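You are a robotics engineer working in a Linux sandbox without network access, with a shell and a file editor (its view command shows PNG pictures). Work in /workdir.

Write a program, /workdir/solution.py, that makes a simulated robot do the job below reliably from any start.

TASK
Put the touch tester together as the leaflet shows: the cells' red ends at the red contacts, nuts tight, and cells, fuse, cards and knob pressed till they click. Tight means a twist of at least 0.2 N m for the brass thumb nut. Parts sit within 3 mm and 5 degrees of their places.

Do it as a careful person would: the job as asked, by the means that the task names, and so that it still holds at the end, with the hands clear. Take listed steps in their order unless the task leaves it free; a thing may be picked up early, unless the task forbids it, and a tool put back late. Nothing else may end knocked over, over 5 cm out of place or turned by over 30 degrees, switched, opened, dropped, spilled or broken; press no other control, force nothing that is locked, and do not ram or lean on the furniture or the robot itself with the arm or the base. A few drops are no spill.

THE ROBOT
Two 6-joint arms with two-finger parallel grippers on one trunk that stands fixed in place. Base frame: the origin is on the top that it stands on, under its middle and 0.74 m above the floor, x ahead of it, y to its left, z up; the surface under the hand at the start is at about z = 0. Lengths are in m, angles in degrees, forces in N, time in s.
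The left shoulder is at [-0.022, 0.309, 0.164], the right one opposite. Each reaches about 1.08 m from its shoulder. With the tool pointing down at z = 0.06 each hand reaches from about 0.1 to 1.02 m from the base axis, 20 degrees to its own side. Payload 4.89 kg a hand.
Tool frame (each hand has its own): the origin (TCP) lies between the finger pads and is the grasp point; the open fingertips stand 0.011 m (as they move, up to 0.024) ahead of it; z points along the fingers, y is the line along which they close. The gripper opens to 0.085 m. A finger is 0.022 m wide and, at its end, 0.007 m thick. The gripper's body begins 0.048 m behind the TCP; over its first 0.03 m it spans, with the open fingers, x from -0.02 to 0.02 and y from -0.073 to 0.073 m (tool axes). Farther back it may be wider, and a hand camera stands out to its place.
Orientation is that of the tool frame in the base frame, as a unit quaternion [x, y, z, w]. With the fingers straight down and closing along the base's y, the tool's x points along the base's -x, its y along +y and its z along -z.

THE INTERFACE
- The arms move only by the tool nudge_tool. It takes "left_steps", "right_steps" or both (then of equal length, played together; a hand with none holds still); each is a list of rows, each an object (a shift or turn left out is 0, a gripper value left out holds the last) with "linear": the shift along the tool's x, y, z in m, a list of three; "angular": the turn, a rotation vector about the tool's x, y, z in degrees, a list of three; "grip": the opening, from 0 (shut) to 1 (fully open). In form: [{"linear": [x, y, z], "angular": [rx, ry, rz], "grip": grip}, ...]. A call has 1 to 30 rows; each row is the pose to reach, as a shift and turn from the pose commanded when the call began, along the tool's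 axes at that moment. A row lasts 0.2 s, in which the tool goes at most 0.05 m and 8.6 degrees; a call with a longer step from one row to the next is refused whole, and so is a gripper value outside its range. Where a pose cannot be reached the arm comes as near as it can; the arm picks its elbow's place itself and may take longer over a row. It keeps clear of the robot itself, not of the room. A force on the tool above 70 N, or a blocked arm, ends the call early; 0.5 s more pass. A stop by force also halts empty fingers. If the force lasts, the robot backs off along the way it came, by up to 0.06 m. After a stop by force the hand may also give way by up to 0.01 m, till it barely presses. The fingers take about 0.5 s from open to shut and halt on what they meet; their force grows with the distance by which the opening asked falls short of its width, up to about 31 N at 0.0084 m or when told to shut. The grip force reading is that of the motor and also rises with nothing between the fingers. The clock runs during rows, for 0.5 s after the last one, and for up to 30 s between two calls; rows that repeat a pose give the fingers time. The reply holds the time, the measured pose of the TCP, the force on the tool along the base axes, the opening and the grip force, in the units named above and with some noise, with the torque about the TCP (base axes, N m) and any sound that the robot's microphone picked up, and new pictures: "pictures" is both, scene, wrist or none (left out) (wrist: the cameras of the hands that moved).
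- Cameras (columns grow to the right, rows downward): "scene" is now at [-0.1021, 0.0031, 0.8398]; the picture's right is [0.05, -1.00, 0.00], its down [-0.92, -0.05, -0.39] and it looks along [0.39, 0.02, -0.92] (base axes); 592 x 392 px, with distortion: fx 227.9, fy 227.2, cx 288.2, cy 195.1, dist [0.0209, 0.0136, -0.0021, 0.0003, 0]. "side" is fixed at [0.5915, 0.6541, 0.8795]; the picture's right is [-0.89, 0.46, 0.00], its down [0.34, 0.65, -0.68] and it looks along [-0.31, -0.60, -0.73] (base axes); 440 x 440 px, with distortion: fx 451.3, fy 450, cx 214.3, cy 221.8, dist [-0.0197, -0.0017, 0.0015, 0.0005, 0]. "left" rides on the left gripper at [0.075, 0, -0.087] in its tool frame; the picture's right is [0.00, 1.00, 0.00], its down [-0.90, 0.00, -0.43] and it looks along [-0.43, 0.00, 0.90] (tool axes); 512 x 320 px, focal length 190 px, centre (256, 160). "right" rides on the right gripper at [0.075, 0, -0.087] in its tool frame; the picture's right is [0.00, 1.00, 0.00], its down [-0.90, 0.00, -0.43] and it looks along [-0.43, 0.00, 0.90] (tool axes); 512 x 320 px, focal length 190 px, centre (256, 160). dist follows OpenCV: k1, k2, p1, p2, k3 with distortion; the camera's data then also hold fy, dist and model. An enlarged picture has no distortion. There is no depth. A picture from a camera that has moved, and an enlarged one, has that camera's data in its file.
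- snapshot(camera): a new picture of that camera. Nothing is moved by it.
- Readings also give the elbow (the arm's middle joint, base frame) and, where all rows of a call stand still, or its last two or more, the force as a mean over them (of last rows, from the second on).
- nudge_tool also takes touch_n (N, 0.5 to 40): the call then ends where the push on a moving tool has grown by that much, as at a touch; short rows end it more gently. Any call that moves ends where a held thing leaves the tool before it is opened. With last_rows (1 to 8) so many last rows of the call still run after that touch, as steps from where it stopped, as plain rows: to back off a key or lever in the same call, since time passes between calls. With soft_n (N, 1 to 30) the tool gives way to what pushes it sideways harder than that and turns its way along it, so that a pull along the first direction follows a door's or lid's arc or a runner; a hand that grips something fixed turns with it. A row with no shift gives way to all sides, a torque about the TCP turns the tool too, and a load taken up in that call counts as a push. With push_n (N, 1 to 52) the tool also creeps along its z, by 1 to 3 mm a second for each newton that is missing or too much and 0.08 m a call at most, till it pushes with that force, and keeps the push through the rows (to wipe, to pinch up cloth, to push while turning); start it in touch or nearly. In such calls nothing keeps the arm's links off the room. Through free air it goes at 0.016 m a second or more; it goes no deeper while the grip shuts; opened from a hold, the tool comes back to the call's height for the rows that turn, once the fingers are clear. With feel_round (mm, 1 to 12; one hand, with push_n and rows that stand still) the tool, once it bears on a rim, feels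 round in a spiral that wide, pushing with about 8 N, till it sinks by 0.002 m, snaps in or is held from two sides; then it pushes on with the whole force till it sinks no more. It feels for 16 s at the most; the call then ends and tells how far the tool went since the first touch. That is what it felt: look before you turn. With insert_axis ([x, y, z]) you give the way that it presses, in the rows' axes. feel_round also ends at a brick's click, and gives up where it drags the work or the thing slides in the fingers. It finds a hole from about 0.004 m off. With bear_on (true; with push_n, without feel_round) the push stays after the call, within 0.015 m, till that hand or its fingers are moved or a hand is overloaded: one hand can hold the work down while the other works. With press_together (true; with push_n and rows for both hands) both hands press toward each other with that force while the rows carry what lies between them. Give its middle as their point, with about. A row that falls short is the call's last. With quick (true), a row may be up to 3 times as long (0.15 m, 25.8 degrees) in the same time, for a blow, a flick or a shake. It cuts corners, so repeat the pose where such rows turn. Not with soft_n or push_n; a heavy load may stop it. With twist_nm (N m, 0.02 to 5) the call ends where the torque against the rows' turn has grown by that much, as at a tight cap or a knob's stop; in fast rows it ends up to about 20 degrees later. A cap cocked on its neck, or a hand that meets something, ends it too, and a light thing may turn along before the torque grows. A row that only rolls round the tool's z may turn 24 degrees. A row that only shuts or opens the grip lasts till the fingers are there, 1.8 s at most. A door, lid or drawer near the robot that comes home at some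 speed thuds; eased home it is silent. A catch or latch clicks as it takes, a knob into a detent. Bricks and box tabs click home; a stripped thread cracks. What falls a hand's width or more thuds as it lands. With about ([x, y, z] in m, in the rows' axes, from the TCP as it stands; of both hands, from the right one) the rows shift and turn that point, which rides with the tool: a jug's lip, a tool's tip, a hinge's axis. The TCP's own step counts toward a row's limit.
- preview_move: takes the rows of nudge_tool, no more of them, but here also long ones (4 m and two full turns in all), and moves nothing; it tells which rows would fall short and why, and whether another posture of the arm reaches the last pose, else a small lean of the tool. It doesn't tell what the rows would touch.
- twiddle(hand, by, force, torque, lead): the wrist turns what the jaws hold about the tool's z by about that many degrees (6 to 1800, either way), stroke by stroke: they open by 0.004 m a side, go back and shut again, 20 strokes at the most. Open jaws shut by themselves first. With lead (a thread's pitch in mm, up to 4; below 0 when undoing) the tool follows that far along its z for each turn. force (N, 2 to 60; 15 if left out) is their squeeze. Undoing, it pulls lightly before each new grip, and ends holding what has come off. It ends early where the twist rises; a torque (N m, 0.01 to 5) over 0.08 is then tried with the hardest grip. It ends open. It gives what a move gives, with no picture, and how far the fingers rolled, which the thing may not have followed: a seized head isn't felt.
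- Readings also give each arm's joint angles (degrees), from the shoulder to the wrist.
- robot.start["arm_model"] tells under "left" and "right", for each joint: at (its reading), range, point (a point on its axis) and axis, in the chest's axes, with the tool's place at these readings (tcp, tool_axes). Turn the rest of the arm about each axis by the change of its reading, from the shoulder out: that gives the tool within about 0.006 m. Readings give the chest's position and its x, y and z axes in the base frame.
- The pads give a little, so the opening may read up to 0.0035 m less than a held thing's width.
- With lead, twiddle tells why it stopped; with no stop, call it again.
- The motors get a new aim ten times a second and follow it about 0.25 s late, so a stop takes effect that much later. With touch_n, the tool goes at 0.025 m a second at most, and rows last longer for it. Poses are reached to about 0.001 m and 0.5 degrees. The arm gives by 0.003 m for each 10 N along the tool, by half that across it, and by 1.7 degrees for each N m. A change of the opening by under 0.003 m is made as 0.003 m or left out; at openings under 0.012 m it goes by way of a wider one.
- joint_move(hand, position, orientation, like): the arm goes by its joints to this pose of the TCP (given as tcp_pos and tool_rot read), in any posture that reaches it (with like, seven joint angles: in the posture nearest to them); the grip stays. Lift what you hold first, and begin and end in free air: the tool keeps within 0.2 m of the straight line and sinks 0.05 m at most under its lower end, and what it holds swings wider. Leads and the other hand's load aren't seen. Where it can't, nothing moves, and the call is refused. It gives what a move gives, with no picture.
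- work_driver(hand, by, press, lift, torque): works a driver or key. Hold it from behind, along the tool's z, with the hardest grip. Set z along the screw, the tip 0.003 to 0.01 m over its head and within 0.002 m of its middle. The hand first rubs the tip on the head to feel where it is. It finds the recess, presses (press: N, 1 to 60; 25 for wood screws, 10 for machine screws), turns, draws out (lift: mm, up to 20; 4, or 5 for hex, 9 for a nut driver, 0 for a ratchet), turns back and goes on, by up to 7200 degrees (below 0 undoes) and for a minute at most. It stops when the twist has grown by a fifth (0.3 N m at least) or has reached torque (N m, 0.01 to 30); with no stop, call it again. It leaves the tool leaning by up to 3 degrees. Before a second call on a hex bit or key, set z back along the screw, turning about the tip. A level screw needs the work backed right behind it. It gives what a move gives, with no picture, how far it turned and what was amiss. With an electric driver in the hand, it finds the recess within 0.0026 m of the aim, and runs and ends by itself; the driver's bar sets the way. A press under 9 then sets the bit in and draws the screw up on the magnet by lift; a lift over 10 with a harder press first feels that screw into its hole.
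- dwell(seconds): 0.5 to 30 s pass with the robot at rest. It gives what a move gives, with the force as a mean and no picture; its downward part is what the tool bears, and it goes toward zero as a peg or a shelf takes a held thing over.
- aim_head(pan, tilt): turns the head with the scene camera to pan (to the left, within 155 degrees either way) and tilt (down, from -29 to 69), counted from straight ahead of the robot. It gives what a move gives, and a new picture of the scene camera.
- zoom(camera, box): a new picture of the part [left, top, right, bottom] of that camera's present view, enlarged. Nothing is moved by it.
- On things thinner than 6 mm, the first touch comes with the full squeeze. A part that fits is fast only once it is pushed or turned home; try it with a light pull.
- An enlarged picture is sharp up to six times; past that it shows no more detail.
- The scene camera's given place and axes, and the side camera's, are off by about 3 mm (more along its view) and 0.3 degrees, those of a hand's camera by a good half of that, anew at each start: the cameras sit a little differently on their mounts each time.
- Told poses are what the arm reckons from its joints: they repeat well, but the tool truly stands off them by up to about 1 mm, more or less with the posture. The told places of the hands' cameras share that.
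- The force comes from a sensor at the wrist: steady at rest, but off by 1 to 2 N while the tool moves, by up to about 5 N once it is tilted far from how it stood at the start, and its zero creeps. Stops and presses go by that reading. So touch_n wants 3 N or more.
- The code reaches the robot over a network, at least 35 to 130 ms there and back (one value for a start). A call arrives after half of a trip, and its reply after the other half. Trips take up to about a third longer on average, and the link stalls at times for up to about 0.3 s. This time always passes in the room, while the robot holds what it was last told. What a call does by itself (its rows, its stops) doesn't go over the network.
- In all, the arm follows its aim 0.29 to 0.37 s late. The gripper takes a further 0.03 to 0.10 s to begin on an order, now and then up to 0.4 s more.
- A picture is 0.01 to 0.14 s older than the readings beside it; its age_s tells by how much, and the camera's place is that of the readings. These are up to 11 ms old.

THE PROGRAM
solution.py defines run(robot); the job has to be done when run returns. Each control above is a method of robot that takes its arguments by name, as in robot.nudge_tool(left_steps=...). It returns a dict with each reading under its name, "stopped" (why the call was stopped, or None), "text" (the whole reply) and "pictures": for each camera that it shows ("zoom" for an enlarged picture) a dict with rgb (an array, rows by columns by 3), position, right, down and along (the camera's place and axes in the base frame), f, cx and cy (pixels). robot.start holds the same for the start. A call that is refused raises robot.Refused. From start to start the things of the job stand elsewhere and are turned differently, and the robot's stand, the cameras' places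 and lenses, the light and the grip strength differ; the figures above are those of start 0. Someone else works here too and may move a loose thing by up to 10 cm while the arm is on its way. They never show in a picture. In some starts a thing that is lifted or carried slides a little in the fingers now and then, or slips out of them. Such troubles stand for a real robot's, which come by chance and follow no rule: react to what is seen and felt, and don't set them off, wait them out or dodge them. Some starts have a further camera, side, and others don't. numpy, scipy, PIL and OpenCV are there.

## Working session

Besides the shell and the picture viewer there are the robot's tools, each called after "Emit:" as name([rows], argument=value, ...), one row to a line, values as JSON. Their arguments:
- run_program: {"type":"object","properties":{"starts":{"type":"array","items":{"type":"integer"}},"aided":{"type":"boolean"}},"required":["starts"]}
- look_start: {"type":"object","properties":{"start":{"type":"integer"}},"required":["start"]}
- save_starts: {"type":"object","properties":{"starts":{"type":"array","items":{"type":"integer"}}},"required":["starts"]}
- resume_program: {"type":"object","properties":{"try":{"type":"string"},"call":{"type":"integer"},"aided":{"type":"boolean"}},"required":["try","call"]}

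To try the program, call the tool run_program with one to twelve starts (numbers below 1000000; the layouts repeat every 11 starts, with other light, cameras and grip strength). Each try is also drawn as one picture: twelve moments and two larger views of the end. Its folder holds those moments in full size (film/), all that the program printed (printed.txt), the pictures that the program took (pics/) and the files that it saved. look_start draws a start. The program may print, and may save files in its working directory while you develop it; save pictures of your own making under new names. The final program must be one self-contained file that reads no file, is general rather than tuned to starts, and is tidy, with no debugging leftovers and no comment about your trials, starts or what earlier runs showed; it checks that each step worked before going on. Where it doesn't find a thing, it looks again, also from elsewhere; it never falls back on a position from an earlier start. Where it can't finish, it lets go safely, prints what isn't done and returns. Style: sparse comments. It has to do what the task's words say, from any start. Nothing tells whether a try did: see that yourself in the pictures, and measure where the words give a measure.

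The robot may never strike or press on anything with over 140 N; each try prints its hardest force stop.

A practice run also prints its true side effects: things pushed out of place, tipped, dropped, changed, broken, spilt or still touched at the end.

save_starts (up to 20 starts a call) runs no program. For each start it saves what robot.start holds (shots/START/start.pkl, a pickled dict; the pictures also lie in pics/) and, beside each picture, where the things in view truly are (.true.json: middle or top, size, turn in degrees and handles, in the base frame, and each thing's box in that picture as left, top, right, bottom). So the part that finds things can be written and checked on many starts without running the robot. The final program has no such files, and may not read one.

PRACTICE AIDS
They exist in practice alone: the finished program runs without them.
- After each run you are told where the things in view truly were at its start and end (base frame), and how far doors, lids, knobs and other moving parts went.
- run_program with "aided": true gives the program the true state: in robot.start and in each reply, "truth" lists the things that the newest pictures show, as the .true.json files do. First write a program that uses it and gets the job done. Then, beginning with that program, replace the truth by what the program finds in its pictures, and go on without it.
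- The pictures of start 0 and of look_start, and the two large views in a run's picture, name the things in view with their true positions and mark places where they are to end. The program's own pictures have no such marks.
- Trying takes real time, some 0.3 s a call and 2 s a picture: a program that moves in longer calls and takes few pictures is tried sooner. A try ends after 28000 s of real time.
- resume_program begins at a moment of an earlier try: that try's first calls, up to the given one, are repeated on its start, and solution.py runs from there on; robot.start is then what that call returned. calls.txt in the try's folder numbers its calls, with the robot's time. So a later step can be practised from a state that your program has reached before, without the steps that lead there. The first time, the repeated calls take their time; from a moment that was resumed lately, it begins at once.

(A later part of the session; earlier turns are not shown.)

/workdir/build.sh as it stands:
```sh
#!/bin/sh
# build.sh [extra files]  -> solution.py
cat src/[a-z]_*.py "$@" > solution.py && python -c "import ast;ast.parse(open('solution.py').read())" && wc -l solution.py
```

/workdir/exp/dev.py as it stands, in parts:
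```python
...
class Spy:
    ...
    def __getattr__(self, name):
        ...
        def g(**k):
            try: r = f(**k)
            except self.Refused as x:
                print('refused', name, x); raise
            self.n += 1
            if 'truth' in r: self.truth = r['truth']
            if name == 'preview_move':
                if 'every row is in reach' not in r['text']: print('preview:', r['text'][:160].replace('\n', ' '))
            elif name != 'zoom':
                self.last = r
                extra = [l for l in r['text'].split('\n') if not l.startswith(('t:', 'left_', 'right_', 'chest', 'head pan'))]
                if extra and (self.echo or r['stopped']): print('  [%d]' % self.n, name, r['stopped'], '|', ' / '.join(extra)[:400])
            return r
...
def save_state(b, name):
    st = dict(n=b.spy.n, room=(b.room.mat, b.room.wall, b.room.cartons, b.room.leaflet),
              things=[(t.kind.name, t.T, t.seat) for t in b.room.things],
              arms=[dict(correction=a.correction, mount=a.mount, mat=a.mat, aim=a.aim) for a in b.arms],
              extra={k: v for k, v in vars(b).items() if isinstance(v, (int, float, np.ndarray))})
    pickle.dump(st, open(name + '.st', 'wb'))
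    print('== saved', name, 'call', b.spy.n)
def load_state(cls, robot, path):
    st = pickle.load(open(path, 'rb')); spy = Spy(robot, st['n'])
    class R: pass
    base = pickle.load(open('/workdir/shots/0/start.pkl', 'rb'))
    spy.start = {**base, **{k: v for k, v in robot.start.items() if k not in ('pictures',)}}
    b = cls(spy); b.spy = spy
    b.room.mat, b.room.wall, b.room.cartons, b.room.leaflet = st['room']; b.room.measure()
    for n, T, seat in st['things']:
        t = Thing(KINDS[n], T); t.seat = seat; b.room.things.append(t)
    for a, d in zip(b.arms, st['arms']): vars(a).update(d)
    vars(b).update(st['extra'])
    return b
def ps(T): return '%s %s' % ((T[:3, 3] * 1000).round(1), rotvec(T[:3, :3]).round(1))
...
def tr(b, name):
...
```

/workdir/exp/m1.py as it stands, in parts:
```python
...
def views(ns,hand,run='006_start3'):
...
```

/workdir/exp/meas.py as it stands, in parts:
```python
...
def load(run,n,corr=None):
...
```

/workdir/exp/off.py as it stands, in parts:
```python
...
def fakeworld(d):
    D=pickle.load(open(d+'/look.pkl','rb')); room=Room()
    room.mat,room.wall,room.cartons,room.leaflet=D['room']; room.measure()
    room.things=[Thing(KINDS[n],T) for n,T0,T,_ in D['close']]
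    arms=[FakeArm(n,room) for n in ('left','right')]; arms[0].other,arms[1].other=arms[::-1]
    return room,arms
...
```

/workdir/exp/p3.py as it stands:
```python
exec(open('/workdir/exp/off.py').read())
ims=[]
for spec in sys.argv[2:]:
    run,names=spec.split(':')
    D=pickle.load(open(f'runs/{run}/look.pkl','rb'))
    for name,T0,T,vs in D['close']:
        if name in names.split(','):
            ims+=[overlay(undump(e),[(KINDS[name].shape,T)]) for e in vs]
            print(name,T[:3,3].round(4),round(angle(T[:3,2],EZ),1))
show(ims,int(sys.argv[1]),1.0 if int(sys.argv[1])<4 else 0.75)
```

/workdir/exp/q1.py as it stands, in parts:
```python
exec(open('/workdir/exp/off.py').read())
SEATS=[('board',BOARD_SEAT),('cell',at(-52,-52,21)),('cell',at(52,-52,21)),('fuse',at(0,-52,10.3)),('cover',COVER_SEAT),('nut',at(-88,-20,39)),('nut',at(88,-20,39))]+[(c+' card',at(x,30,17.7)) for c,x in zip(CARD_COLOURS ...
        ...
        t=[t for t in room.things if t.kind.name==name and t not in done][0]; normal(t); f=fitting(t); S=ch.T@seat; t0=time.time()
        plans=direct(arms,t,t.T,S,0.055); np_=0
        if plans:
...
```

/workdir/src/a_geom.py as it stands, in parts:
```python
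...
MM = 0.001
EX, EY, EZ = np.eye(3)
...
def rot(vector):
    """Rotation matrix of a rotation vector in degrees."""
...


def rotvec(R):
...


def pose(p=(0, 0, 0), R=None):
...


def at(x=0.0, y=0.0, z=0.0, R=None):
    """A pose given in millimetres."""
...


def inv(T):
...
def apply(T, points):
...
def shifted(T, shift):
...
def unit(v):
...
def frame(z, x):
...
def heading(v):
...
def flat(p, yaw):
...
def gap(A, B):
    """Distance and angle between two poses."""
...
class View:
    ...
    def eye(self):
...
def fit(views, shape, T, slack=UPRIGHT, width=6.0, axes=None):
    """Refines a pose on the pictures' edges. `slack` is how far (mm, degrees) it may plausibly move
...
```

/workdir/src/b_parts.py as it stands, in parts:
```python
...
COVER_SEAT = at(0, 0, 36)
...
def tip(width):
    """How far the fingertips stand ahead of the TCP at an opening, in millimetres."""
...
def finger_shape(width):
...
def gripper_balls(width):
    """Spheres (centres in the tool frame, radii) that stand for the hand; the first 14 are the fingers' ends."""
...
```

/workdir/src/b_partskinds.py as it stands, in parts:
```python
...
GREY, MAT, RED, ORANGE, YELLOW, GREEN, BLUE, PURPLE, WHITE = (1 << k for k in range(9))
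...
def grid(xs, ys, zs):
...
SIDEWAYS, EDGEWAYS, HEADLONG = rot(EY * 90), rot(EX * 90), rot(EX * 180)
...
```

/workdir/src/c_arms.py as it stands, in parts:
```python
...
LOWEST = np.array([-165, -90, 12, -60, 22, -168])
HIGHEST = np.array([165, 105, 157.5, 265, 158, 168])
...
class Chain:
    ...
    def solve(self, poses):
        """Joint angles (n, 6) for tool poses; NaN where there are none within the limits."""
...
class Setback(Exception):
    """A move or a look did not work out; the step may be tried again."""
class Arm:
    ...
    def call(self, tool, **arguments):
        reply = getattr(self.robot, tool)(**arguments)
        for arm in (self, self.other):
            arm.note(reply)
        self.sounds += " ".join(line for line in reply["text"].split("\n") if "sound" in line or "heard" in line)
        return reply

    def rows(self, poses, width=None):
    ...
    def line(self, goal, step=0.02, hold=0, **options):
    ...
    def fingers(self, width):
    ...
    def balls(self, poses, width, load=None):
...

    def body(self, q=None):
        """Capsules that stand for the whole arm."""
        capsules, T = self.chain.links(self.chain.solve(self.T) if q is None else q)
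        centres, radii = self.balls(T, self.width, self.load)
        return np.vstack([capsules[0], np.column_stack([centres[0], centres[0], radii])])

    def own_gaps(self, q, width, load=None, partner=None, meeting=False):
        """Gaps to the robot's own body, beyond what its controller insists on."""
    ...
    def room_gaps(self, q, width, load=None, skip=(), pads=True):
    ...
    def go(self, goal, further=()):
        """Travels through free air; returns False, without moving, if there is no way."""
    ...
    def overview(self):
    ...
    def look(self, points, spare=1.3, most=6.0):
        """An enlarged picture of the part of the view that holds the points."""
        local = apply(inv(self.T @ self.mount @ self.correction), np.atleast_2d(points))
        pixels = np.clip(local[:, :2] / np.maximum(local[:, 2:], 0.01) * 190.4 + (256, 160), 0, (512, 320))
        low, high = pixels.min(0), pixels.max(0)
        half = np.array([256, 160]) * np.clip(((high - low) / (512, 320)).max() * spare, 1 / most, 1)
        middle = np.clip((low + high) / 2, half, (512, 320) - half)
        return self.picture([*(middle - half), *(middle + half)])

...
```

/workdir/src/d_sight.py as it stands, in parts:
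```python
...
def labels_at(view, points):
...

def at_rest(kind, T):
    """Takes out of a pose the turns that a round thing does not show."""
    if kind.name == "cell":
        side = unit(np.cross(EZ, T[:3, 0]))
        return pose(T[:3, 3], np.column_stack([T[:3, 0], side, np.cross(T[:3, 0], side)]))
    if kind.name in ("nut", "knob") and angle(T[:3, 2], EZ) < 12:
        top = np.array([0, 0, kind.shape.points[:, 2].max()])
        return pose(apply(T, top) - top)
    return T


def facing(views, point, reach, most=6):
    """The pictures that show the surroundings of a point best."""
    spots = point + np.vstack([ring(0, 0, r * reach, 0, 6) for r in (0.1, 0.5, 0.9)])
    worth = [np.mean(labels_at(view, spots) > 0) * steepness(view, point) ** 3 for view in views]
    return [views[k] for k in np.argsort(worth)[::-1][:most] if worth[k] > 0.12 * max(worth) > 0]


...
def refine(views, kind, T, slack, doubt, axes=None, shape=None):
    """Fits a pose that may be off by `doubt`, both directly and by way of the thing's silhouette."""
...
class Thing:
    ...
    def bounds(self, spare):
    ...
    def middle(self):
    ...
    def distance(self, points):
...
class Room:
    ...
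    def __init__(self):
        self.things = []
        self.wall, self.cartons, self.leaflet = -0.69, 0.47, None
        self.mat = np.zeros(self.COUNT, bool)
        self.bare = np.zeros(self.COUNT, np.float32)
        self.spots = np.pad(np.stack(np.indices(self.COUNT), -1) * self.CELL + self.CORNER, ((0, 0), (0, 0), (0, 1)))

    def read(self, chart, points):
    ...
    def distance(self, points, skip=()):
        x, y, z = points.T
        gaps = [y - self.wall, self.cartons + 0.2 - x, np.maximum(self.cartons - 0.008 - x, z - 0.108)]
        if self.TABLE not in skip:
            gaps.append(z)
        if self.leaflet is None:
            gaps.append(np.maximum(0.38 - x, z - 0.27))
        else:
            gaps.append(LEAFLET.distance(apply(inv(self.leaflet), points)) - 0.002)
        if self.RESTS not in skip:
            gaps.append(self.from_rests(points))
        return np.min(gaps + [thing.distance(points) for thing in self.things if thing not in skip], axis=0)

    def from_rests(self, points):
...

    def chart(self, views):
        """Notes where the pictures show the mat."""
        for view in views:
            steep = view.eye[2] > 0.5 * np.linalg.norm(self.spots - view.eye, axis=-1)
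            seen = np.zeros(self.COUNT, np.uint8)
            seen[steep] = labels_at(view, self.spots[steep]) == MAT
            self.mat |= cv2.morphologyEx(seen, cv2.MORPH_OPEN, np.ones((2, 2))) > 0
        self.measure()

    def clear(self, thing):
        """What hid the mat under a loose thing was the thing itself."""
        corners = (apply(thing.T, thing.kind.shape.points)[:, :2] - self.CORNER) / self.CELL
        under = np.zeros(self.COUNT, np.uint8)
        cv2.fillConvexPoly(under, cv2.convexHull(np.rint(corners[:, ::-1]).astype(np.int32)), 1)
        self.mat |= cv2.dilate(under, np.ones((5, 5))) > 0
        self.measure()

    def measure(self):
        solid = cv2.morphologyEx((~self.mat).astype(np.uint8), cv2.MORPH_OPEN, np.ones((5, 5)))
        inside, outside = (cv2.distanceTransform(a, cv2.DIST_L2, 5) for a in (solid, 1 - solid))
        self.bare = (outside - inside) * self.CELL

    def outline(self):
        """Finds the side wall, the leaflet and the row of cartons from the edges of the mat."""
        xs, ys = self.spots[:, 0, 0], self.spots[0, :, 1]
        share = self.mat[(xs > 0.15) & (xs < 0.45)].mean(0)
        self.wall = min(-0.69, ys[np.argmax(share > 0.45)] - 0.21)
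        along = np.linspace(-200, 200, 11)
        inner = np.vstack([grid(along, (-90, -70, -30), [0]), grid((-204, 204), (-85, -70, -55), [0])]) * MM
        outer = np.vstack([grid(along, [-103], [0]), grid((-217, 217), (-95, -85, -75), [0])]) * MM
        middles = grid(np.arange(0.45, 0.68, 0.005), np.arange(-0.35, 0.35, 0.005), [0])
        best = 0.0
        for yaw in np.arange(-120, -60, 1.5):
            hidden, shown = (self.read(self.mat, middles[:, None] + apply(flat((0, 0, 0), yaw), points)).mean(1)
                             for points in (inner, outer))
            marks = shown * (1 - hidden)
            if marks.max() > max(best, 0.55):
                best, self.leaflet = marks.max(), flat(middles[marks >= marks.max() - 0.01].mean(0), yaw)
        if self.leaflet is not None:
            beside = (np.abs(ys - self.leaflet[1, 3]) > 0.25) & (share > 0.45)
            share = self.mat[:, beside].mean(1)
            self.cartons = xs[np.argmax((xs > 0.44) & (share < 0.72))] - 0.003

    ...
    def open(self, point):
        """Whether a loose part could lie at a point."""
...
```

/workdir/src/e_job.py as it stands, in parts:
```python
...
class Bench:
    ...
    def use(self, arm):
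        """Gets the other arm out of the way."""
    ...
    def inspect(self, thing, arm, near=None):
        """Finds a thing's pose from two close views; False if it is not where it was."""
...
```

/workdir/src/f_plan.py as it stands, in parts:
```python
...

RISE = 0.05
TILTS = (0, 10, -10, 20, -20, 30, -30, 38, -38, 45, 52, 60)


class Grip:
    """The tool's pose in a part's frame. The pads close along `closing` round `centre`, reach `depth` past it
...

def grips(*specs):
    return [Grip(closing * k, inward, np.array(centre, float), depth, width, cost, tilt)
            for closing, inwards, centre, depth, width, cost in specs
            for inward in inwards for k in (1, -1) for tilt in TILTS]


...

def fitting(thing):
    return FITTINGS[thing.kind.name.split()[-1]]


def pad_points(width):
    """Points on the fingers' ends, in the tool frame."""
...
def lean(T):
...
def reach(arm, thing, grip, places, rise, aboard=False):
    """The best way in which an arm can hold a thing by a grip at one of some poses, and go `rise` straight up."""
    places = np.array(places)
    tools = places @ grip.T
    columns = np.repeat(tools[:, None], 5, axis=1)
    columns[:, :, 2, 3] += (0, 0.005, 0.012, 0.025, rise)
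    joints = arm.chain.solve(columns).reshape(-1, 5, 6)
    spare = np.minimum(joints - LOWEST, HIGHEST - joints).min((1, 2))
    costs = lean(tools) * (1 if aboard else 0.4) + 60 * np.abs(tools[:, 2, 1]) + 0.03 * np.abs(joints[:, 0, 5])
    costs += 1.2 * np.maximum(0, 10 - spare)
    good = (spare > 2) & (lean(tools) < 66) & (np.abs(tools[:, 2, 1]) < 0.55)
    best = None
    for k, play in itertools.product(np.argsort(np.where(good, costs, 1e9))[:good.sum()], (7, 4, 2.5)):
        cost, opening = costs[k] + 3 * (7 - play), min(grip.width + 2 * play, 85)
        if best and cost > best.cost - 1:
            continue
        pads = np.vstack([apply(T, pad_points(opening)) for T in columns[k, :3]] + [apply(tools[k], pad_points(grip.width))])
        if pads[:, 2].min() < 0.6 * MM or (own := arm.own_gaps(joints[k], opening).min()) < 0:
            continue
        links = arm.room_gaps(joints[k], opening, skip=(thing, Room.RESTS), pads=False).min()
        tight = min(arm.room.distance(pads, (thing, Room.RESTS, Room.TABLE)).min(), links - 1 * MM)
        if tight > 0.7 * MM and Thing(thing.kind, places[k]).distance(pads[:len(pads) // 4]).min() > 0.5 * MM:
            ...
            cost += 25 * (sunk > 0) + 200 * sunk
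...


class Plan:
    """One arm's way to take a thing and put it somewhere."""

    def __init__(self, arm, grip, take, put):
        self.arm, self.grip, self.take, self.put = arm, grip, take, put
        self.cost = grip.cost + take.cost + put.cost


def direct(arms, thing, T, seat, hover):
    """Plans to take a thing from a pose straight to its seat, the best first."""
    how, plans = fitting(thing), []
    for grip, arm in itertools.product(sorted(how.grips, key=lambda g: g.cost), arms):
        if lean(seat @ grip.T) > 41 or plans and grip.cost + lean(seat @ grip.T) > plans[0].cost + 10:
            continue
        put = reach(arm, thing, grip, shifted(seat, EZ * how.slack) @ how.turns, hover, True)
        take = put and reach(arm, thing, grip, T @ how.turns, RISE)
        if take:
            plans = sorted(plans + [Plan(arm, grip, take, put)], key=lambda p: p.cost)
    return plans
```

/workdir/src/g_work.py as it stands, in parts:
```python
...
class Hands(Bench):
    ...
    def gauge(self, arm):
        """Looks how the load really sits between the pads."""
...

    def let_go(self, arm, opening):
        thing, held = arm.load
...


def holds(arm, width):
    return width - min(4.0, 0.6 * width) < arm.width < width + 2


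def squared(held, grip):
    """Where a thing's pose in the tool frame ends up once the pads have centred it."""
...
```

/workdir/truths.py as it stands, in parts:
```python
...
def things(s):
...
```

```bash
cd /workdir
python - <<'E'
p='/workdir/src/f_plan.py'; s=open(p).read()
a=s.index("def grips("); b=s.index("def fitting(")
s=s[:a]+'''def grips(*specs, tilts=TILTS):
    return [Grip(closing * k, inward, np.array(centre, float), depth, width, cost, tilt)
            for closing, inwards, centre, depth, width, cost in specs
            for inward in inwards for k in (1, -1) for tilt in tilts]


def turns(axis, degrees):
    return np.array([pose(R=rot(axis * a)) for a in degrees])


class Fitting:
    """How a kind of part is held and put in. `turns` leave it as it is. It meets its mouth `entry` above its seat;
    one that clicks rests `slack` above it until its `top` is pressed. It can be laid down as `lying`, or be passed
    from a hand with one of the grips `giving` to the other with one of the grips `taking`."""

    def __init__(self, grips, turns, entry, lying, slack=0.0, top=None, giving=(), taking=()):
        self.grips, self.turns, self.entry, self.lying = grips, turns, entry * MM, lying
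        self.slack, self.top, self.giving, self.taking = slack * MM, top and top * MM, giving, taking


FITTINGS = {
    "board": Fitting(grips((EY, [-EZ], (6, 0, 8), 4.5, 38.1, 0), (EY, [-EZ], (-22, 0, 8), 4.5, 38.1, 25),
                           (EX, [-EZ], (6, 0, 8), 3.5, 9.1, 15)), turns(EZ, [0]), 7, at()),
    "cell": Fitting(grips((EY, [-EZ], (0, 0, 0), 6, 18, 0), (EY, [-EZ], (0, 0, 0), 3.5, 18, 10),
                          (EY, [-EZ], (16, 0, 0), 5, 18, 20), (EY, [-EZ], (-16, 0, 0), 5, 18, 20),
                          (EX, [-EZ], (0, 0, 0), 5, 65, 30)), turns(EX, (0, 15, -15, 30, -30)), 15, at(z=9), 4, 9),
    "fuse": Fitting(grips((EY, [EX, -EX], (0, 0, 13.7), 1.5, 19, 0), (EY, [-EZ, EZ], (0, 0, 13.7), 4, 19, 0),
                          (EX, [-EZ, EZ], (0, 0, 13.7), 2, 4.6, 0), (EX, [EY, -EY], (0, 0, 14.5), 3, 4.6, 5),
                          (EZ, [EX, -EX], (0, 0, 9.9), 1.5, 19.85, 10)), turns(EZ, (0, 180)), 7.6,
                    at(z=2.3, R=SIDEWAYS), 0, 19.85,
                    grips((EY, [EX, -EX], (0, 0, 2), 1.5, 19, 0), tilts=[0]) + grips((EY, [EZ], (0, 0, 10), 3, 19, 0)),
                    grips((EX, [-EZ], (0, 0, 17), 2.6, 4.6, 0), tilts=[0])),
    "cover": Fitting(grips((EY, [-EZ], (0, -30, 22.5), 8, 11.6, 0), (EX, [-EZ], (0, -30, 18), 8, 64, 15)),
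                     turns(EZ, [0]), 16, at()),
    "nut": Fitting(grips((EY, [-EZ], (0, 0, 10), 6, 25.4, 0)), turns(EZ, range(0, 360, 20)), 12, at()),
    "card": Fitting(grips((EX, [-EZ], (0, 0, 34), 6, 8.1, 0), (EX, [EY, -EY, EZ], (0, 0, 35), 4, 8.1, 20),
                          (EY, [-EZ, EZ], (0, 0, 34), 6, 30, 20), (EY, [EX, -EX], (0, 0, 34), 3, 30, 20)),
                    turns(EZ, (0, 180)), 21.3, at(z=4.05, R=SIDEWAYS), 0, 42,
                    grips((EY, [EX, -EX], (0, 0, 22), 3, 30, 0), tilts=[0]),
                    grips((EX, [-EZ], (0, 0, 38), 3, 8.1, 0), tilts=[0])),
    "knob": Fitting(grips((EY, [-EZ], (0, 0, 9), 5, 21.7, 0)), turns(EZ, range(0, 360, 20)), 11, at(), 0, 16)}


'''+s[b:]
a=s.index("class Plan:")
s=s[:a]+'''class Plan:
    """One arm takes a thing and puts it at its seat, lays it down elsewhere, or passes it on at `meeting`."""

    def __init__(self, arm, grip, take, put=None, staging=False, meeting=None, cost=0.0):
        self.arm, self.grip, self.take, self.put, self.staging, self.meeting = arm, grip, take, put, staging, meeting
        self.cost = cost + grip.cost + take.cost + (put.cost if put else 0)


class Planner:
    """Ways to get a thing to a seat, over which it hovers at some height."""

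    def __init__(self, arms, thing, seat, hover):
        self.arms, self.room, self.thing, self.how, self.seat, self.hover = arms, arms[0].room, thing, fitting(thing), seat, hover
        self.puts = {}

    def put(self, arm, grip):
        if (arm, grip) not in self.puts:
            places = shifted(self.seat, EZ * self.how.slack) @ self.how.turns
            upright = lean(self.seat @ grip.T) < 32
            self.puts[arm, grip] = upright and reach(arm, self.thing, grip, places, self.hover, True)
        return self.puts[arm, grip]

    def take(self, arm, grip, T):
        return reach(arm, self.thing, grip, T @ self.how.turns, RISE)

    def direct(self, T):
        plans = []
        for grip, arm in itertools.product(sorted(self.how.grips, key=lambda g: g.cost), self.arms):
            if grip.cost + lean(self.seat @ grip.T) < min([p.cost for p in plans], default=1e9) + 5:
                take = self.put(arm, grip) and self.take(arm, grip, T)
                if take:
                    plans.append(Plan(arm, grip, take, self.put(arm, grip)))
        return plans

    def passed(self, T):
        plans = []
        for arm, grip in itertools.product(self.arms, self.how.giving):
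            take = self.take(arm, grip, T)
            for second in self.how.taking if take else ():
                put = self.put(arm.other, second)
                if put and apart(grip, second):
                    plans.append(Plan(arm, grip, take, put, meeting=second, cost=20))
        return plans

    def spots(self):
        """Poses in which the thing could lie clear of everything, the handiest first."""
        thing, lying = self.thing, self.how.lying
        lying = shifted(lying, -apply(lying, thing.kind.shape.middle) * (1, 1, 0))
        corners = apply(lying, thing.kind.shape.points)
        footprint = grid(*[np.linspace(corners[:, k].min(), corners[:, k].max(), 7) for k in (0, 1)], [0.01])
        poses = np.array([flat(p, yaw) for p in grid(np.arange(0.03, 0.43, 0.03), np.arange(-0.45, 0.5, 0.03), [0])
                          for yaw in range(0, 360, 30)])
        points = np.einsum("nij,kj->nki", poses[:, :3, :3], footprint) + poses[:, None, :3, 3]
        clear = self.room.read(self.room.vacant(thing), points).min(1)
        radii = np.array([np.linalg.norm((poses[:, :3, 3] - arm.chain.base)[:, :2], axis=1) for arm in self.arms])
        costs = np.maximum(0, 0.33 - radii.min(0)) + np.maximum(0, poses[:, 0, 3] - 0.35) - np.minimum(clear, 0.06)
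        costs += 0.05 * np.linalg.norm(poses[:, :3, 3] - thing.middle, axis=1) + 0.02 * np.random.default_rng(0).random(len(costs))
        return poses[np.argsort(np.where(clear > 0.008, costs, 9))[:min(40, np.sum(clear > 0.008))]] @ lying

    def staged(self, T, limit):
        takes = [(take.cost + grip.cost, arm, grip, take) for arm in self.arms for grip in self.how.grips
                 if (take := self.take(arm, grip, T))]
        plans = []
        for spot in self.spots() if takes else ():
            for cost, arm, grip, take in sorted(takes, key=lambda t: t[0])[:12]:
                put = cost + STAGING < limit and self.take(arm, grip, shifted(spot, EZ * 0.3 * MM))
                onward = put and min(self.direct(spot) + self.passed(spot), key=lambda p: p.cost, default=None)
                if onward:
                    plans.append(Plan(arm, grip, take, put, staging=True, cost=STAGING + onward.cost))
                if put:
                    break
            if len(plans) > 3:
                break
        return plans

    def plans(self):
        T = self.thing.T
        plans = self.direct(T)
        if min([p.cost for p in plans], default=1e9) > STAGING:
            plans += self.passed(T)
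        limit = min([p.cost for p in plans], default=1e9)
        if limit > STAGING + 30:
            plans += self.staged(T, limit - 15)
        return sorted(plans, key=lambda p: p.cost)


def apart(first, second):
    """Whether two hands can hold a thing at once."""
    between_tools = inv(first.T) @ second.T
    (a, ra), (b, rb) = gripper_balls(first.width + 8), gripper_balls(second.width + 8)
    gaps = np.linalg.norm(a[:, None] - apply(between_tools, b), axis=-1) - ra[:, None] - rb
    pads = finger_shape(first.width).distance(apply(between_tools, pad_points(second.width)))
    return pads.min() > 1.2 * MM and min(gaps[14:].min(), gaps[:, 14:].min()) > 3 * MM


def meetings(giver, held, grip):
    """Tool poses of both hands at which the giver's load can be taken over with a grip, the best first."""
    taker = giver.other
    toward = heading(giver.chain.base - taker.chain.base)
    axes = [frame(rot(EZ * (toward + swing)) @ rot(EY * -tilt) @ -EZ, EX) @ rot(EZ * roll)
            for tilt in (20, 45, 70, 95) for swing in (-30, 0, 30) for roll in range(0, 360, 30)]
    spots = grid((0.22, 0.29, 0.36), np.arange(-0.2, 0.21, 0.1), (0.14, 0.2, 0.27))
    takers = np.array([pose(p, R) for p in spots for R in axes])
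    givers = takers @ inv(grip.T) @ inv(held)
    paths = [np.stack([T, T @ at(z=-55)], 1) for T in (givers, takers)]
    joints = [arm.chain.solve(path).reshape(-1, 2, 6) for arm, path in zip((giver, taker), paths)]
    spare = np.min([np.minimum(q - LOWEST, HIGHEST - q).min((1, 2)) for q in joints], axis=0)
    costs = np.maximum(lean(givers), lean(takers)) + 2 * np.maximum(0, 20 - spare) + 200 * takers[:, 2, 3]
    costs += 20 * (giver.room.read(giver.room.bare, takers[:, :3, 3]) < 0.03)
    for k in np.argsort(np.where(spare > 4, costs, 1e9))[:min(300, np.sum(spare > 4))]:
        hands = list(zip((giver, taker), (q[k] for q in joints), (giver.width + 8, grip.width + 8)))
        bodies = [arm.body(q[:1], width) for arm, q, width in hands]
        if all(arm.own_gaps(q, width, None, body, True).min() > 0.004 and arm.room_gaps(q, width).min() > 0.02
               for (arm, q, width), body in zip(hands, bodies[::-1])):
            yield givers[k], takers[k]
'''
s=s.replace("RISE = 0.05\n","RISE = 0.05\nSTAGING = 45\n")
open(p,'w').write(s)
p='/workdir/src/c_arms.py'; s=open(p).read()
s=s.replace('''    def body(self, q=None):''','''    def body(self, q=None, width=None):''').replace("centres, radii = self.balls(T, self.width, self.load)\n        return np.vstack([capsules[0]","centres, radii = self.balls(T, width or self.width, self.load)\n        return np.vstack([capsules[0]")
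open(p,'w').write(s)
p='/workdir/src/d_sight.py'; s=open(p).read()
a=s.index("    def chart(self"); b=s.index("    def outline(self)")
s=s[:a]+'''    def chart(self, views):
        """Notes where the pictures show the mat."""
        for view in views:
            steep = view.eye[2] > 0.5 * np.linalg.norm(self.spots - view.eye, axis=-1)
            seen = np.zeros(self.COUNT, np.uint8)
            seen[steep] = labels_at(view, self.spots[steep]) == MAT
            self.mat |= cv2.morphologyEx(seen, cv2.MORPH_OPEN, np.ones((2, 2))) > 0
        self.bare = self.measure(self.mat | self.covered)

    def under(self, thing):
        corners = (apply(thing.T, thing.kind.shape.points)[:, :2] - self.CORNER) / self.CELL
        under = np.zeros(self.COUNT, np.uint8)
        cv2.fillConvexPoly(under, cv2.convexHull(np.rint(corners[:, ::-1]).astype(np.int32)), 1)
        return cv2.dilate(under, np.ones((5, 5))) > 0

    def clear(self, thing):
        """What hid the mat under a loose thing was the thing itself, and its rest if it lies high."""
        self.covered |= self.under(thing)
        if apply(thing.T, thing.kind.hull)[:, 2].min() < 2.5 * MM and thing.T[2, 2] > 0.998:
            self.mat |= self.under(thing)
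        self.bare = self.measure(self.mat | self.covered)

    def measure(self, free):
        """Signed distances from what is not free, specks aside."""
        solid = cv2.morphologyEx((~free).astype(np.uint8), cv2.MORPH_OPEN, np.ones((5, 5)))
        inside, outside = (cv2.distanceTransform(a, cv2.DIST_L2, 5) for a in (solid, 1 - solid))
        return (outside - inside) * self.CELL

    def vacant(self, thing):
        """A chart of how much room there is to lay a thing down."""
        free = self.mat.copy()
        for other in self.things:
            if other is not thing:
                free &= ~self.under(other)
        return self.measure(free)

'''+s[b:]
s=s.replace("        self.mat = np.zeros(self.COUNT, bool)\n","        self.mat, self.covered = np.zeros((2, *self.COUNT), bool)\n")
s=s.replace('''        return np.min(gaps + [thing.distance(points) for thing in self.things if thing not in skip], axis=0)
''','''        low, high = points.min(0) - 0.05, points.max(0) + 0.05
        near = [t for t in self.things if np.all(np.abs(t.middle - np.clip(t.middle, low, high)) < t.kind.reach)]
        return np.min(gaps + [thing.distance(points) for thing in near if thing not in skip], axis=0)
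''')
open(p,'w').write(s)
p='/workdir/exp/off.py'; s=open(p).read()
s=s.replace("D['room']; room.measure()","D['room']; room.bare=room.measure(room.mat)")
open(p,'w').write(s)
p='/workdir/exp/dev.py'; s=open(p).read()
s=s.replace("st['room']; b.room.measure()","st['room']; b.room.covered = st.get('covered', b.room.covered); b.room.chart([])").replace("st = dict(n=b.spy.n,","st = dict(n=b.spy.n, covered=b.room.covered,")
s=s.replace("'chest', 'head pan'","'left joints', 'right joints', 'chest', 'head pan'")
open(p,'w').write(s)
p='/workdir/exp/q1.py'; s=open(p).read()
a=s.index("        plans=direct("); b=s.index("        t.T=S;")
s=s[:a]+'''        plans=Planner(arms,t,S,0.055).plans()
        if plans:
            p=plans[0]; x=''
            if p.meeting:
                room.things.remove(t); m=next(meetings(p.arm,inv(p.grip.T),p.meeting),None); room.things.append(t)
                x='pass '+('NO MEETING' if m is None else f'{m[1][:3,3].round(2)} {lean(m[0]):.0f}/{lean(m[1]):.0f}')
            if p.staging: x=f'stage {p.put.part[:2,3].round(2)}'
            if p.cost>45 or x or time.time()-t0>6: print(f'   {name:10s} {t.middle[:2].round(2)} {p.arm.name:5s} c{p.cost:.0f} w{p.grip.width} take {p.take.cost:.0f}/{lean(p.take.T):.0f}deg +{p.take.opening-p.grip.width:.0f} put {p.put.cost:.0f}/{lean(p.put.T):.0f}deg {x} {time.time()-t0:.1f}s')
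        else: print(f'   {name:10s} {t.middle[:2].round(2)} NONE {time.time()-t0:.1f}s')
'''+s[b:]
open(p,'w').write(s)
E
(python exp/q1.py 0 > /tmp/a.txt 2>&1 &  python exp/q1.py 1 > /tmp/b.txt 2>&1; wait); cat /tmp/a.txt /tmp/b.txt
```

```text
L 0 chassis [ 0.29 -0.07] 2
   fuse       [ 0.16 -0.27] right c98 w19 take 56/59deg +14 put 17/0deg pass [ 0.36 -0.2   0.14] 53/70 3.3s
   nut        [0.17 0.34] left  c59 w25.4 take 26/30deg +14 put 30/30deg  1.5s
L 2 chassis [0.31 0.06] -82
   cell       [ 0.16 -0.34] right c83 w18 take 46/33deg +14 put 34/30deg  11.6s
   fuse       [ 0.29 -0.13] left  c39 w19 take 2/1deg +14 put 17/0deg pass [0.29 0.2  0.14] 46/45 2.3s
L 4 chassis [ 0.31 -0.06] 178
   cell       [ 0.3  -0.42] left  c44 w18 take 43/1deg +14 put 1/0deg  6.5s
   fuse       [ 0.36 -0.27] right c51 w19 take 14/2deg +14 put 17/0deg pass [0.36 0.2  0.14] 46/45 2.5s
   cover      [0.2  0.22] left  c46 w11.6 take 23/20deg +14 put 21/20deg  0.6s
   nut        [0.19 0.39] left  c59 w25.4 take 26/30deg +14 put 30/30deg  1.4s
L 6 chassis [ 0.3  -0.05] -100
   board      [ 0.09 -0.22] right c85 w38.1 take 22/20deg +14 put 35/30deg  1.9s
   fuse       [ 0.38 -0.25] left  c39 w19 take 2/1deg +14 put 17/0deg pass [0.36 0.1  0.14] 46/45 2.3s
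   nut        [0.09 0.3 ] left  c87 w25.4 take 19/45deg +14 put 18/45deg stage [0.12 0.09] 3.8s
   red card   [ 0.31 -0.23] left  c30 w30 take 8/4deg +14 put 2/0deg pass [0.29 0.2  0.14] 46/45 0.7s
   knob       [0.19 0.45] right c45 w21.7 take 21/20deg +14 put 22/20deg  2.9s
L 8 chassis [0.23 0.04] -11
   fuse       [ 0.38 -0.15] NONE 2.1s
   cover      [0.23 0.28] left  c52 w11.6 take 18/30deg +14 put 31/30deg  0.6s
   knob       [0.16 0.48] left  c95 w21.7 take 23/52deg +14 put 22/52deg stage [0.33 0.21] 4.1s
L 10 chassis [ 0.3  -0.16] -94
   board      [ 0.07 -0.58] right c59 w38.1 take 25/31deg +14 put 32/30deg  0.8s
   cell       [ 0.47 -0.5 ] right c96 w65 take 4/5deg +14 put 6/5deg stage [ 0.12 -0.09] 8.6s
   fuse       [ 0.39 -0.31] left  c68 w19 take 32/9deg +8 put 17/0deg pass [0.36 0.2  0.14] 46/45 1.7s
   nut        [0.21 0.34] left  c55 w25.4 take 21/30deg +14 put 32/30deg  2.1s
   knob       [0.17 0.29] left  c54 w21.7 take 16/30deg +14 put 34/30deg  3.2s
L 1 chassis [0.22 0.01] -18
   fuse       [ 0.36 -0.25] left  c37 w19 take 1/1deg +14 put 16/0deg pass [ 0.36 -0.2   0.14] 46/45 2.0s
L 3 chassis [0.3  0.01] -91
   cell       [ 0.19 -0.38] right c106 w65 take 23/50deg +14 put 5/5deg stage [ 0.12 -0.09] 10.5s
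   fuse       [ 0.43 -0.13] right c102 w19 take 8/6deg +14 put 8/10deg stage [ 0.11 -0.06] 3.4s
   knob       [0.12 0.32] left  c95 w21.7 take 22/52deg +14 put 22/52deg stage [0.33 0.21] 5.7s
L 5 chassis [ 0.17 -0.15] -168
   board      [ 0.2  -0.51] right c107 w38.1 take 17/38deg +14 put 20/38deg stage [ 0.36 -0.09] 1.4s
   fuse       [ 0.35 -0.46] right c95 w19 take 7/11deg +14 put 5/10deg stage [ 0.36 -0.08] 2.9s
L 7 chassis [0.22 0.14] -84
   fuse       [ 0.25 -0.08] right c103 w19 take 63/26deg +14 put 20/0deg pass [0.36 0.2  0.14] 46/45 2.4s
L 9 chassis [0.26 0.15] 81
   cell       [ 0.12 -0.24] right c45 w18 take 33/18deg +14 put 11/10deg  6.1s
   fuse       [ 0.38 -0.04] right c44 w19 take 8/1deg +14 put 16/0deg pass [ 0.29 -0.2   0.14] 46/45 1.9s
   cover      [0.25 0.41] left  c100 w64 take 19/30deg +14 put 12/30deg stage [ 0.36 -0.3 ] 0.9s
```

```bash
cd /workdir && python truths.py 6 | grep card; python truths.py 8 | grep -E "fuse|card|board|leaf"; python exp/p3.py 4 012_start19:fuse "012_start17:red card" 012_start21:cell 011_start7:fuse 012_start11:fuse
```

```text
   blue model card [0.308, -0.338, 0.026] [0.008, 0.03, 0.042] -90.0 1 
   red model card [0.308, -0.242, 0.026] [0.008, 0.03, 0.042] -90.0 1 
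   white model card [0.308, -0.211, 0.026] [0.008, 0.03, 0.042] -90.0 1 
   yellow model card [0.308, -0.306, 0.026] [0.008, 0.03, 0.042] -90.0 1 
   blue model card [0.308, -0.238, 0.026] [0.008, 0.03, 0.042] -90.0 1 
   fuse [0.383, -0.155, 0.003] [0.005, 0.019, 0.02] -159.0 90 
   main board [0.096, -0.174, 0.02] [0.15, 0.05, 0.036] 118.0 2 
   red model card [0.308, -0.142, 0.026] [0.008, 0.03, 0.042] -90.0 1 
   tester leaflet [0.56, 0.04, 0.133] [0.42, 0.193, 0.265] -78.0 0 
   white model card [0.308, -0.111, 0.026] [0.008, 0.03, 0.042] -90.0 1 
   yellow model card [0.308, -0.206, 0.026] [0.008, 0.03, 0.042] -90.0 1 
fuse [ 0.374  -0.158   0.0011] 84.7
red card [ 0.3094 -0.2107  0.0147] 85.6
cell [ 0.3003 -0.5883  0.0081] 0.6
cell [ 0.4708 -0.4978  0.0085] 8.9
fuse [ 0.2401 -0.0696  0.0117] 109.6
fuse [ 0.1578 -0.266   0.0202] 178.8
```

View /workdir/v/m.png

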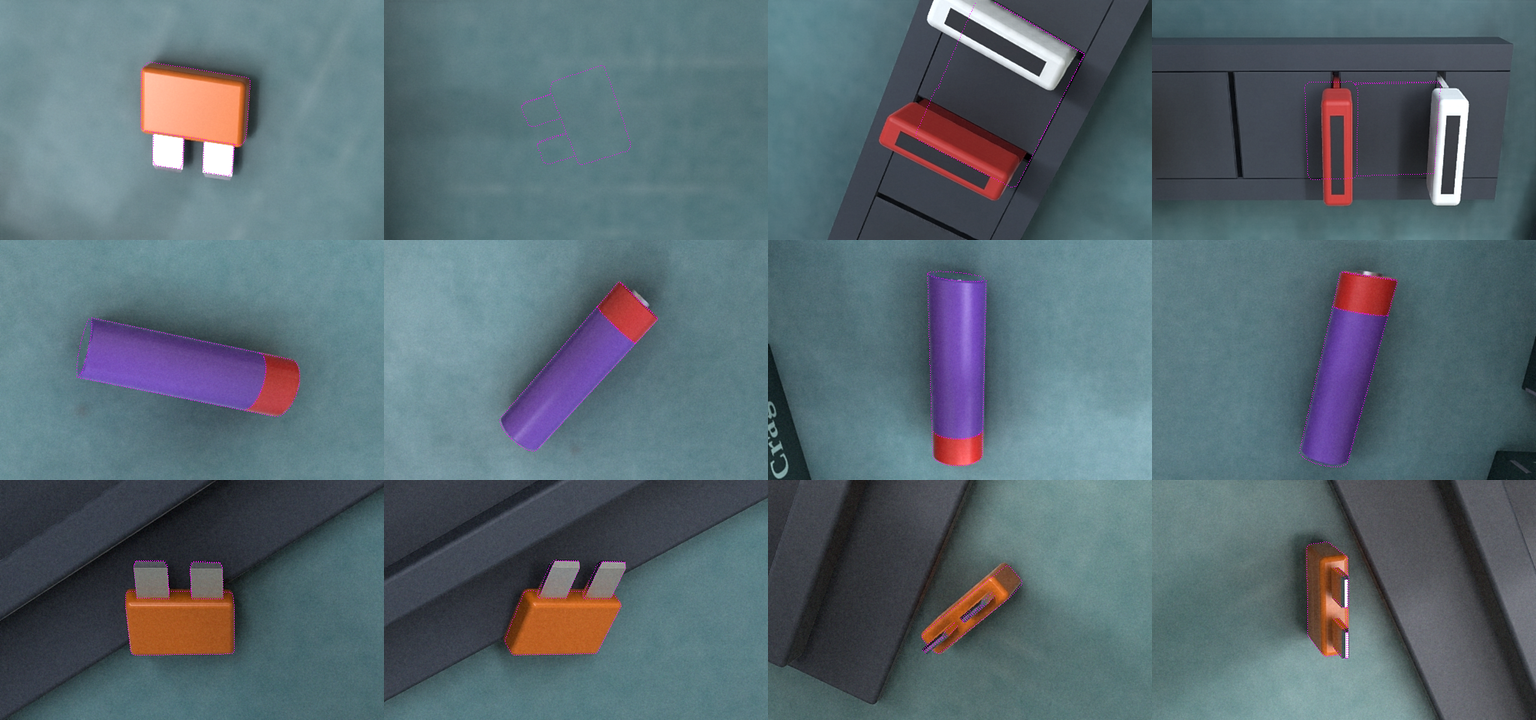

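```bash
cd /workdir && python - <<'E'
p='/workdir/src/d_sight.py'; s=open(p).read()
a=s.index("def at_rest("); b=s.index("def facing(")
s=s[:a]+'''def at_rest(kind, T):
    """Takes out of a pose the turns that a round thing does not show, and the noise if it lies flat on the mat."""
    middle, R = apply(T, kind.shape.middle), T[:3, :3]
    if kind.name == "cell":
        side = unit(np.cross(EZ, R[:, 0]))
        R = np.column_stack([R[:, 0], side, np.cross(R[:, 0], side)])
    k = np.argmax(np.abs(R[2]))
    level = rot(np.degrees(np.cross(R[:, k] * np.sign(R[2, k]), EZ))) @ R
    height = -((kind.shape.points - kind.shape.middle) @ level[2]).min()
    on_mat = abs(middle[2] - height) < 2.2 * MM
    if math.acos(min(1, abs(R[2, k]))) < (0.2 if kind.name in ("nut", "knob") else on_mat * 1.8 * MM / kind.reach):
        R, middle[2] = level, height if on_mat else middle[2]
    return pose(middle - R @ kind.shape.middle, R)


'''+s[b:]
open(p,'w').write(s)
p='/workdir/src/f_plan.py'; s=open(p).read()
s=s.replace("if pads[:, 2].min() < 0.6 * MM or","if pads[:, 2].min() < -0.5 * MM or")
s=s.replace("(EY, [EX, -EX], (0, 0, 13.7), 1.5, 19, 0)","(EY, [EX, -EX], (0, 0, 13.7), 2, 19, 0)").replace("(EZ, [EX, -EX], (0, 0, 9.9), 1.5, 19.85, 10)","(EZ, [EX, -EX], (0, 0, 9.9), 2.2, 19.85, 15)").replace("(0, 0, 2), 1.5, 19, 0)","(0, 0, 2), 2.1, 19, 0)")
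open(p,'w').write(s)
p='/workdir/src/c_arms.py'; s=open(p).read()
s=s.replace('''        self.sounds += " ".join(line for line in reply["text"].split("\\n") if "sound" in line or "heard" in line)
''','''        self.sounds += " ".join(line for line in reply["text"].split("\\n") if line.startswith("heard"))
''')
s=s.replace('''        half = np.array([256, 160]) * np.clip(((high - low) / (512, 320)).max() * spare, 1 / most, 1)
''','''        share = ((high - low) / (512, 320)).max() * spare
        if share > 0.75:
            return self.overview()
        half = np.array([256, 160]) * max(share, 1 / most)
''')
open(p,'w').write(s)
p='/workdir/src/g_work.py'; s=open(p).read()
s=s.replace('''    def let_go(self, arm, opening):''','''    def pass_on(self, giver, grip):
        """The other hand takes the load over."""
        taker, (thing, held) = giver.other, giver.load
        opening = grip.width + 9
        taker.fingers(opening)
        for hold, meet in itertools.islice(meetings(giver, held, grip), 8):
            if self.use(giver).go(hold) and taker.go(meet @ at(z=-55), [meet]):
                break
        else:
            raise Setback("the hands cannot meet")
        self.gauge(giver)
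        thing.T, views = giver.T @ giver.load[1], []
        for side in (-28, 28):
            spot = meet @ at(0, side, -50)
            if taker.free(spot[None])[0]:
                taker.line(spot, hold=1)
                views.append(taker.look(thing.bounds(0.006), 1.1))
                views[-1].screens.append((finger_shape(giver.width), giver.T))
        T, score = refine(views, thing.kind, thing.T, (2, 2, 2, 1, 1, 1), 2 * MM, shape=thing.kind.shape)
        if score > 0.25 and gap(T, thing.T)[0] < 4 * MM:
            thing.T = T
        goal = pose((thing.T @ grip.T)[:3, 3], meet[:3, :3])
        taker.line(goal @ at(z=-22))
        taker.line(goal, 0.004, hold=1, touch_n=4)
        taker.fingers(0)
        if not holds(taker, grip.width):
            taker.fingers(opening)
            taker.line(meet @ at(z=-55))
            raise Setback(f"the {thing.kind.name} was missed in passing it on")
        taker.load, taker.grasp, giver.load = (thing, squared(inv(taker.T) @ thing.T, grip)), grip, None
        giver.fingers(giver.width + 9)
        giver.line(giver.aim @ at(z=-55))
        self.use(taker)

    def let_go(self, arm, opening):''')
s=s.replace('''def holds(arm''','''def holds(arm''')
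open(p,'w').write(s)
E
cat > exp/e9.py <<'E'


def named(b, name): return [t for t in b.room.things if t.kind.name == name and t.seat is None]
def rel(arm, goal): return '%s F %s' % (((arm.T[:3, 3] - goal[:3, 3]) * 1000).round(2), np.round(arm.force, 1))
def bring(b, name, seat, hover, aside=None):
    ch = named(b, 'chassis')[0]; t = named(b, name)[0]; how = fitting(t); t.T = at_rest(t.kind, t.T)
    p = Planner(b.arms, t, ch.T @ seat, hover).plans()[0]
    p.arm.fingers(p.take.opening)
    print(name, 'inspect', b.inspect(t, p.arm, shifted(p.take.T, EZ * RISE)), ps(t.T), tr(b, name))
    p = Planner(b.arms, t, ch.T @ seat, hover).plans()[0]; arm = p.arm
    print(' plan', arm.name, round(p.cost), 'lean', lean(p.take.T).round(), lean(p.put.T).round(), 'w', p.grip.width, bool(p.meeting), p.staging)
    b.take(arm, t, p.grip, p.take)
    print(' width', arm.width, 'held-nominal', ps(arm.load[1] @ p.grip.T), 'F', arm.force)
    if p.meeting:
        s = b.gauge(arm); print(' gauge', round(s, 2), ps(arm.load[1] @ arm.grasp.T))
        b.pass_on(arm, p.meeting); arm = arm.other
        print(' passed', arm.width, 'held-nominal', ps(arm.load[1] @ arm.grasp.T))
    turn = inv(ch.T @ seat) @ shifted(p.put.part, -EZ * how.slack)
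    top = shifted(p.put.T, EZ * hover)
    assert arm.go(shifted(top, ch.T[:3, :3] @ aside * MM) if aside else top)
    s = b.gauge(arm); print(' gauge', round(s, 2), ps(arm.load[1] @ arm.grasp.T), 'at', (apply(arm.T @ arm.load[1], t.kind.shape.middle) * 1000).round(1), tr(b, name))
    S = ch.T @ seat
    v = arm.look(apply(S, t.kind.shape.middle * (1, 1, 0)) + np.vstack([np.eye(3), -np.eye(3)])[[0, 1, 3, 4]] * (t.kind.reach + 0.03), 1.0)
    base = ([o for o in b.room.things if o.seat is not None and o.kind.name == 'cover'] + [ch])[0]
    v.screens += [(t.kind.shape, arm.T @ arm.load[1])] + [(o.kind.shape, o.T) for o in b.room.things if o.seat is not None and o is not base]
    T, s = fit([v], base.kind.shape, base.T, (2, 2, 0.3, 0.1, 0.1, 0.7), 5); print(' unit', round(s, 2), ps(inv(base.T) @ T))
    D = T @ inv(base.T)
    for o in b.room.things:
        if o is ch or o.seat is not None: o.T = D @ o.T
    goal = ch.T @ seat @ turn @ inv(arm.load[1])
    b.spy.echo = True
    if aside: arm.line(shifted(goal, EZ * hover))
    arm.line(shifted(goal, EZ * (how.entry + 0.004)), 0.01, hold=1)
    print(' over', rel(arm, goal), rotvec(arm.T[:3, :3] @ goal[:3, :3].T).round(2))
    r = arm.line(shifted(goal, -EZ * 0.003), 0.002, hold=1, touch_n=5)
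    print(' touch', bool(r), rel(arm, goal))
    arm.look(apply(S, t.kind.hull))
    return t, arm, p, goal
def leave(b, t, arm, p, seat):
    ch = named(b, 'chassis')[0]
    if arm.load: b.let_go(arm, p.put.opening)
    t.seat = seat; t.T = ch.T @ seat
    arm.line(shifted(arm.aim, EZ * 0.03))
    arm.look(apply(t.T, t.kind.hull)); print(' after', tr(b, t.kind.name), (apply(t.T, t.kind.shape.middle) * 1000).round(1))
def press(b, t, arm):
    how = fitting(t); arm.fingers(0)
    goal = pose(apply(t.T, EZ * how.top) + EZ * tip(0) * MM, frame(-EZ, arm.aim[:3, 0]))
    arm.line(shifted(goal, EZ * 0.012))
    for f in (4, 12, 20, 30, 42):
        r = arm.line(shifted(goal, -EZ * 0.016), 0.002, touch_n=f); print(' press', f, bool(r), rel(arm, goal))
    arm.line(shifted(goal, EZ * 0.04)); arm.look(apply(t.T, t.kind.hull)); print(' after', tr(b, t.kind.name))
def run(robot):
    b = load_state(Hands, robot, '/workdir/runs/013_start12/s2.st')
    seat = at(0, -52, 10.3)
    t, arm, p, goal = bring(b, 'fuse', seat, 0.057); leave(b, t, arm, p, seat); press(b, t, arm); b.spy.echo = False; save_state(b, 's3')
    t, arm, p, goal = bring(b, 'cover', COVER_SEAT, 0.034, (0, 100, 0)); leave(b, t, arm, p, COVER_SEAT); b.spy.echo = False; save_state(b, 's4')
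    seat = at(-88, -20, 39)
    t, arm, p, goal = bring(b, 'nut', seat, 0.03)
    for k in range(3):
        r = arm.call('twiddle', hand=arm.name, by=1800, torque=0.26, lead=1.0); print(' twiddle', rel(arm, goal), arm.width, rotvec(arm.T[:3, :3] @ goal[:3, :3].T).round(1), tr(b, 'nut'))
        arm.aim = arm.T.copy(); arm.look(apply(goal @ arm.load[1], t.kind.hull)); print(tr(b, 'nut'), tr(b, 'chassis'))
    leave(b, t, arm, p, seat)
E
sed -i "s/if extra and (self.echo or r\['stopped'\]): print('  \[%d\]' % self.n, name, r\['stopped'\], '|', ' \/ '.join(extra)\[:400\])/extra = [l for l in extra if 'as much as was asked' not in l]\n                if extra and (self.echo or r['stopped']): print('  [%d]' % self.n, name, '|', ' \/ '.join(extra)[:500])/" exp/dev.py && ./build.sh exp/dev.py exp/e9.py
```

```text
1763 solution.py
```

Emit:
resume_program(try="013_start12", call=171, aided=true)

```text
start 12: the program crashed; ended at 239 s after 0 calls; force stops 0; side effects: none; picture: runs/015_start12/film.png
truly, at the start (base frame, m): touch tester chassis middle [0.218, 0.006, 0.026], turned -18.0 degrees; main board middle [0.04, -0.215, 0.028], turned -3.0 degrees; tester cover middle [0.219, 0.249, 0.014], turned -88.0 degrees; cell middle [0.288, -0.458, 0.009], turned -126.0 degrees; cell middle [0.345, -0.406, 0.009], turned 40.0 degrees; fuse middle [0.362, -0.248, 0.003], turned 127.0 degrees; brass thumb nut middle [0.289, 0.418, 0.007], turned -91.0 degrees; brass thumb nut middle [0.24, 0.515, 0.007], turned -4.0 degrees; round knob middle [0.349, 0.426, 0.008], turned -157.0 degrees; red model card middle [0.247, -0.183, 0.026], turned -87.0 degrees; blue model card middle [0.252, -0.279, 0.026], turned -87.0 degrees; yellow model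 card middle [0.25, -0.247, 0.026], turned -87.0 degrees; white model card middle [0.246, -0.152, 0.026], turned -87.0 degrees; tester leaflet middle [0.514, 0.011, 0.133], turned -104.0 degrees; sealed cragfil carton middle [0.567, -0.435, 0.052], turned -93.0 degrees; sealed cragfil carton middle [0.573, -0.56, 0.052], turned -88.0 degrees
truly, at the end (base frame, m): touch tester chassis middle [0.218, 0.006, 0.026], turned -18.0 degrees; main board middle [0.227, 0.034, 0.034], turned -18.0 degrees; tester cover middle [0.219, 0.249, 0.014], turned -88.0 degrees; cell middle [0.251, -0.059, 0.021], turned -18.0 degrees; cell middle [0.152, -0.028, 0.021], turned -18.0 degrees; brass thumb nut middle [0.289, 0.418, 0.007], turned -91.0 degrees; brass thumb nut middle [0.24, 0.515, 0.007], turned -4.0 degrees; round knob middle [0.349, 0.426, 0.008], turned -157.0 degrees; red model card middle [0.247, -0.183, 0.026], turned -87.0 degrees; blue model card middle [0.252, -0.279, 0.026], turned -87.0 degrees; yellow model card middle [0.25, -0.247, 0.026], turned -87.0 degrees; white model card middle [0.246, -0.152, 0.026], turned -87.0 degrees; slotted card holder middle [0.249, -0.215, 0.009], turned -87.0 degrees; ribbed board rest middle [0.087, -0.229, 0.007], turned -85.0 degrees; tester leaflet middle [0.514, 0.011, 0.133], turned -104.0 degrees; cell rest middle [0.244, -0.36, 0.007], turned -106.0 degrees
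Traceback (most recent call last):
  File "solution.py", line 1756, in run
    t, arm, p, goal = bring(b, 'fuse', seat, 0.057); leave(b, t, arm, p, seat); press(b, t, arm); b.spy.echo = False; save_state(b, 's3')
                      ~~~~~^^^^^^^^^^^^^^^^^^^^^^^^
  File "solution.py", line 1708, in bring
    p = Planner(b.arms, t, ch.T @ seat, hover).plans()[0]
        ~~~~~~~~~~~~~~~~~~~~~~~~~~~~~~~~~~~~~~~~~~~~~~^^^
IndexError: list index out of range
```

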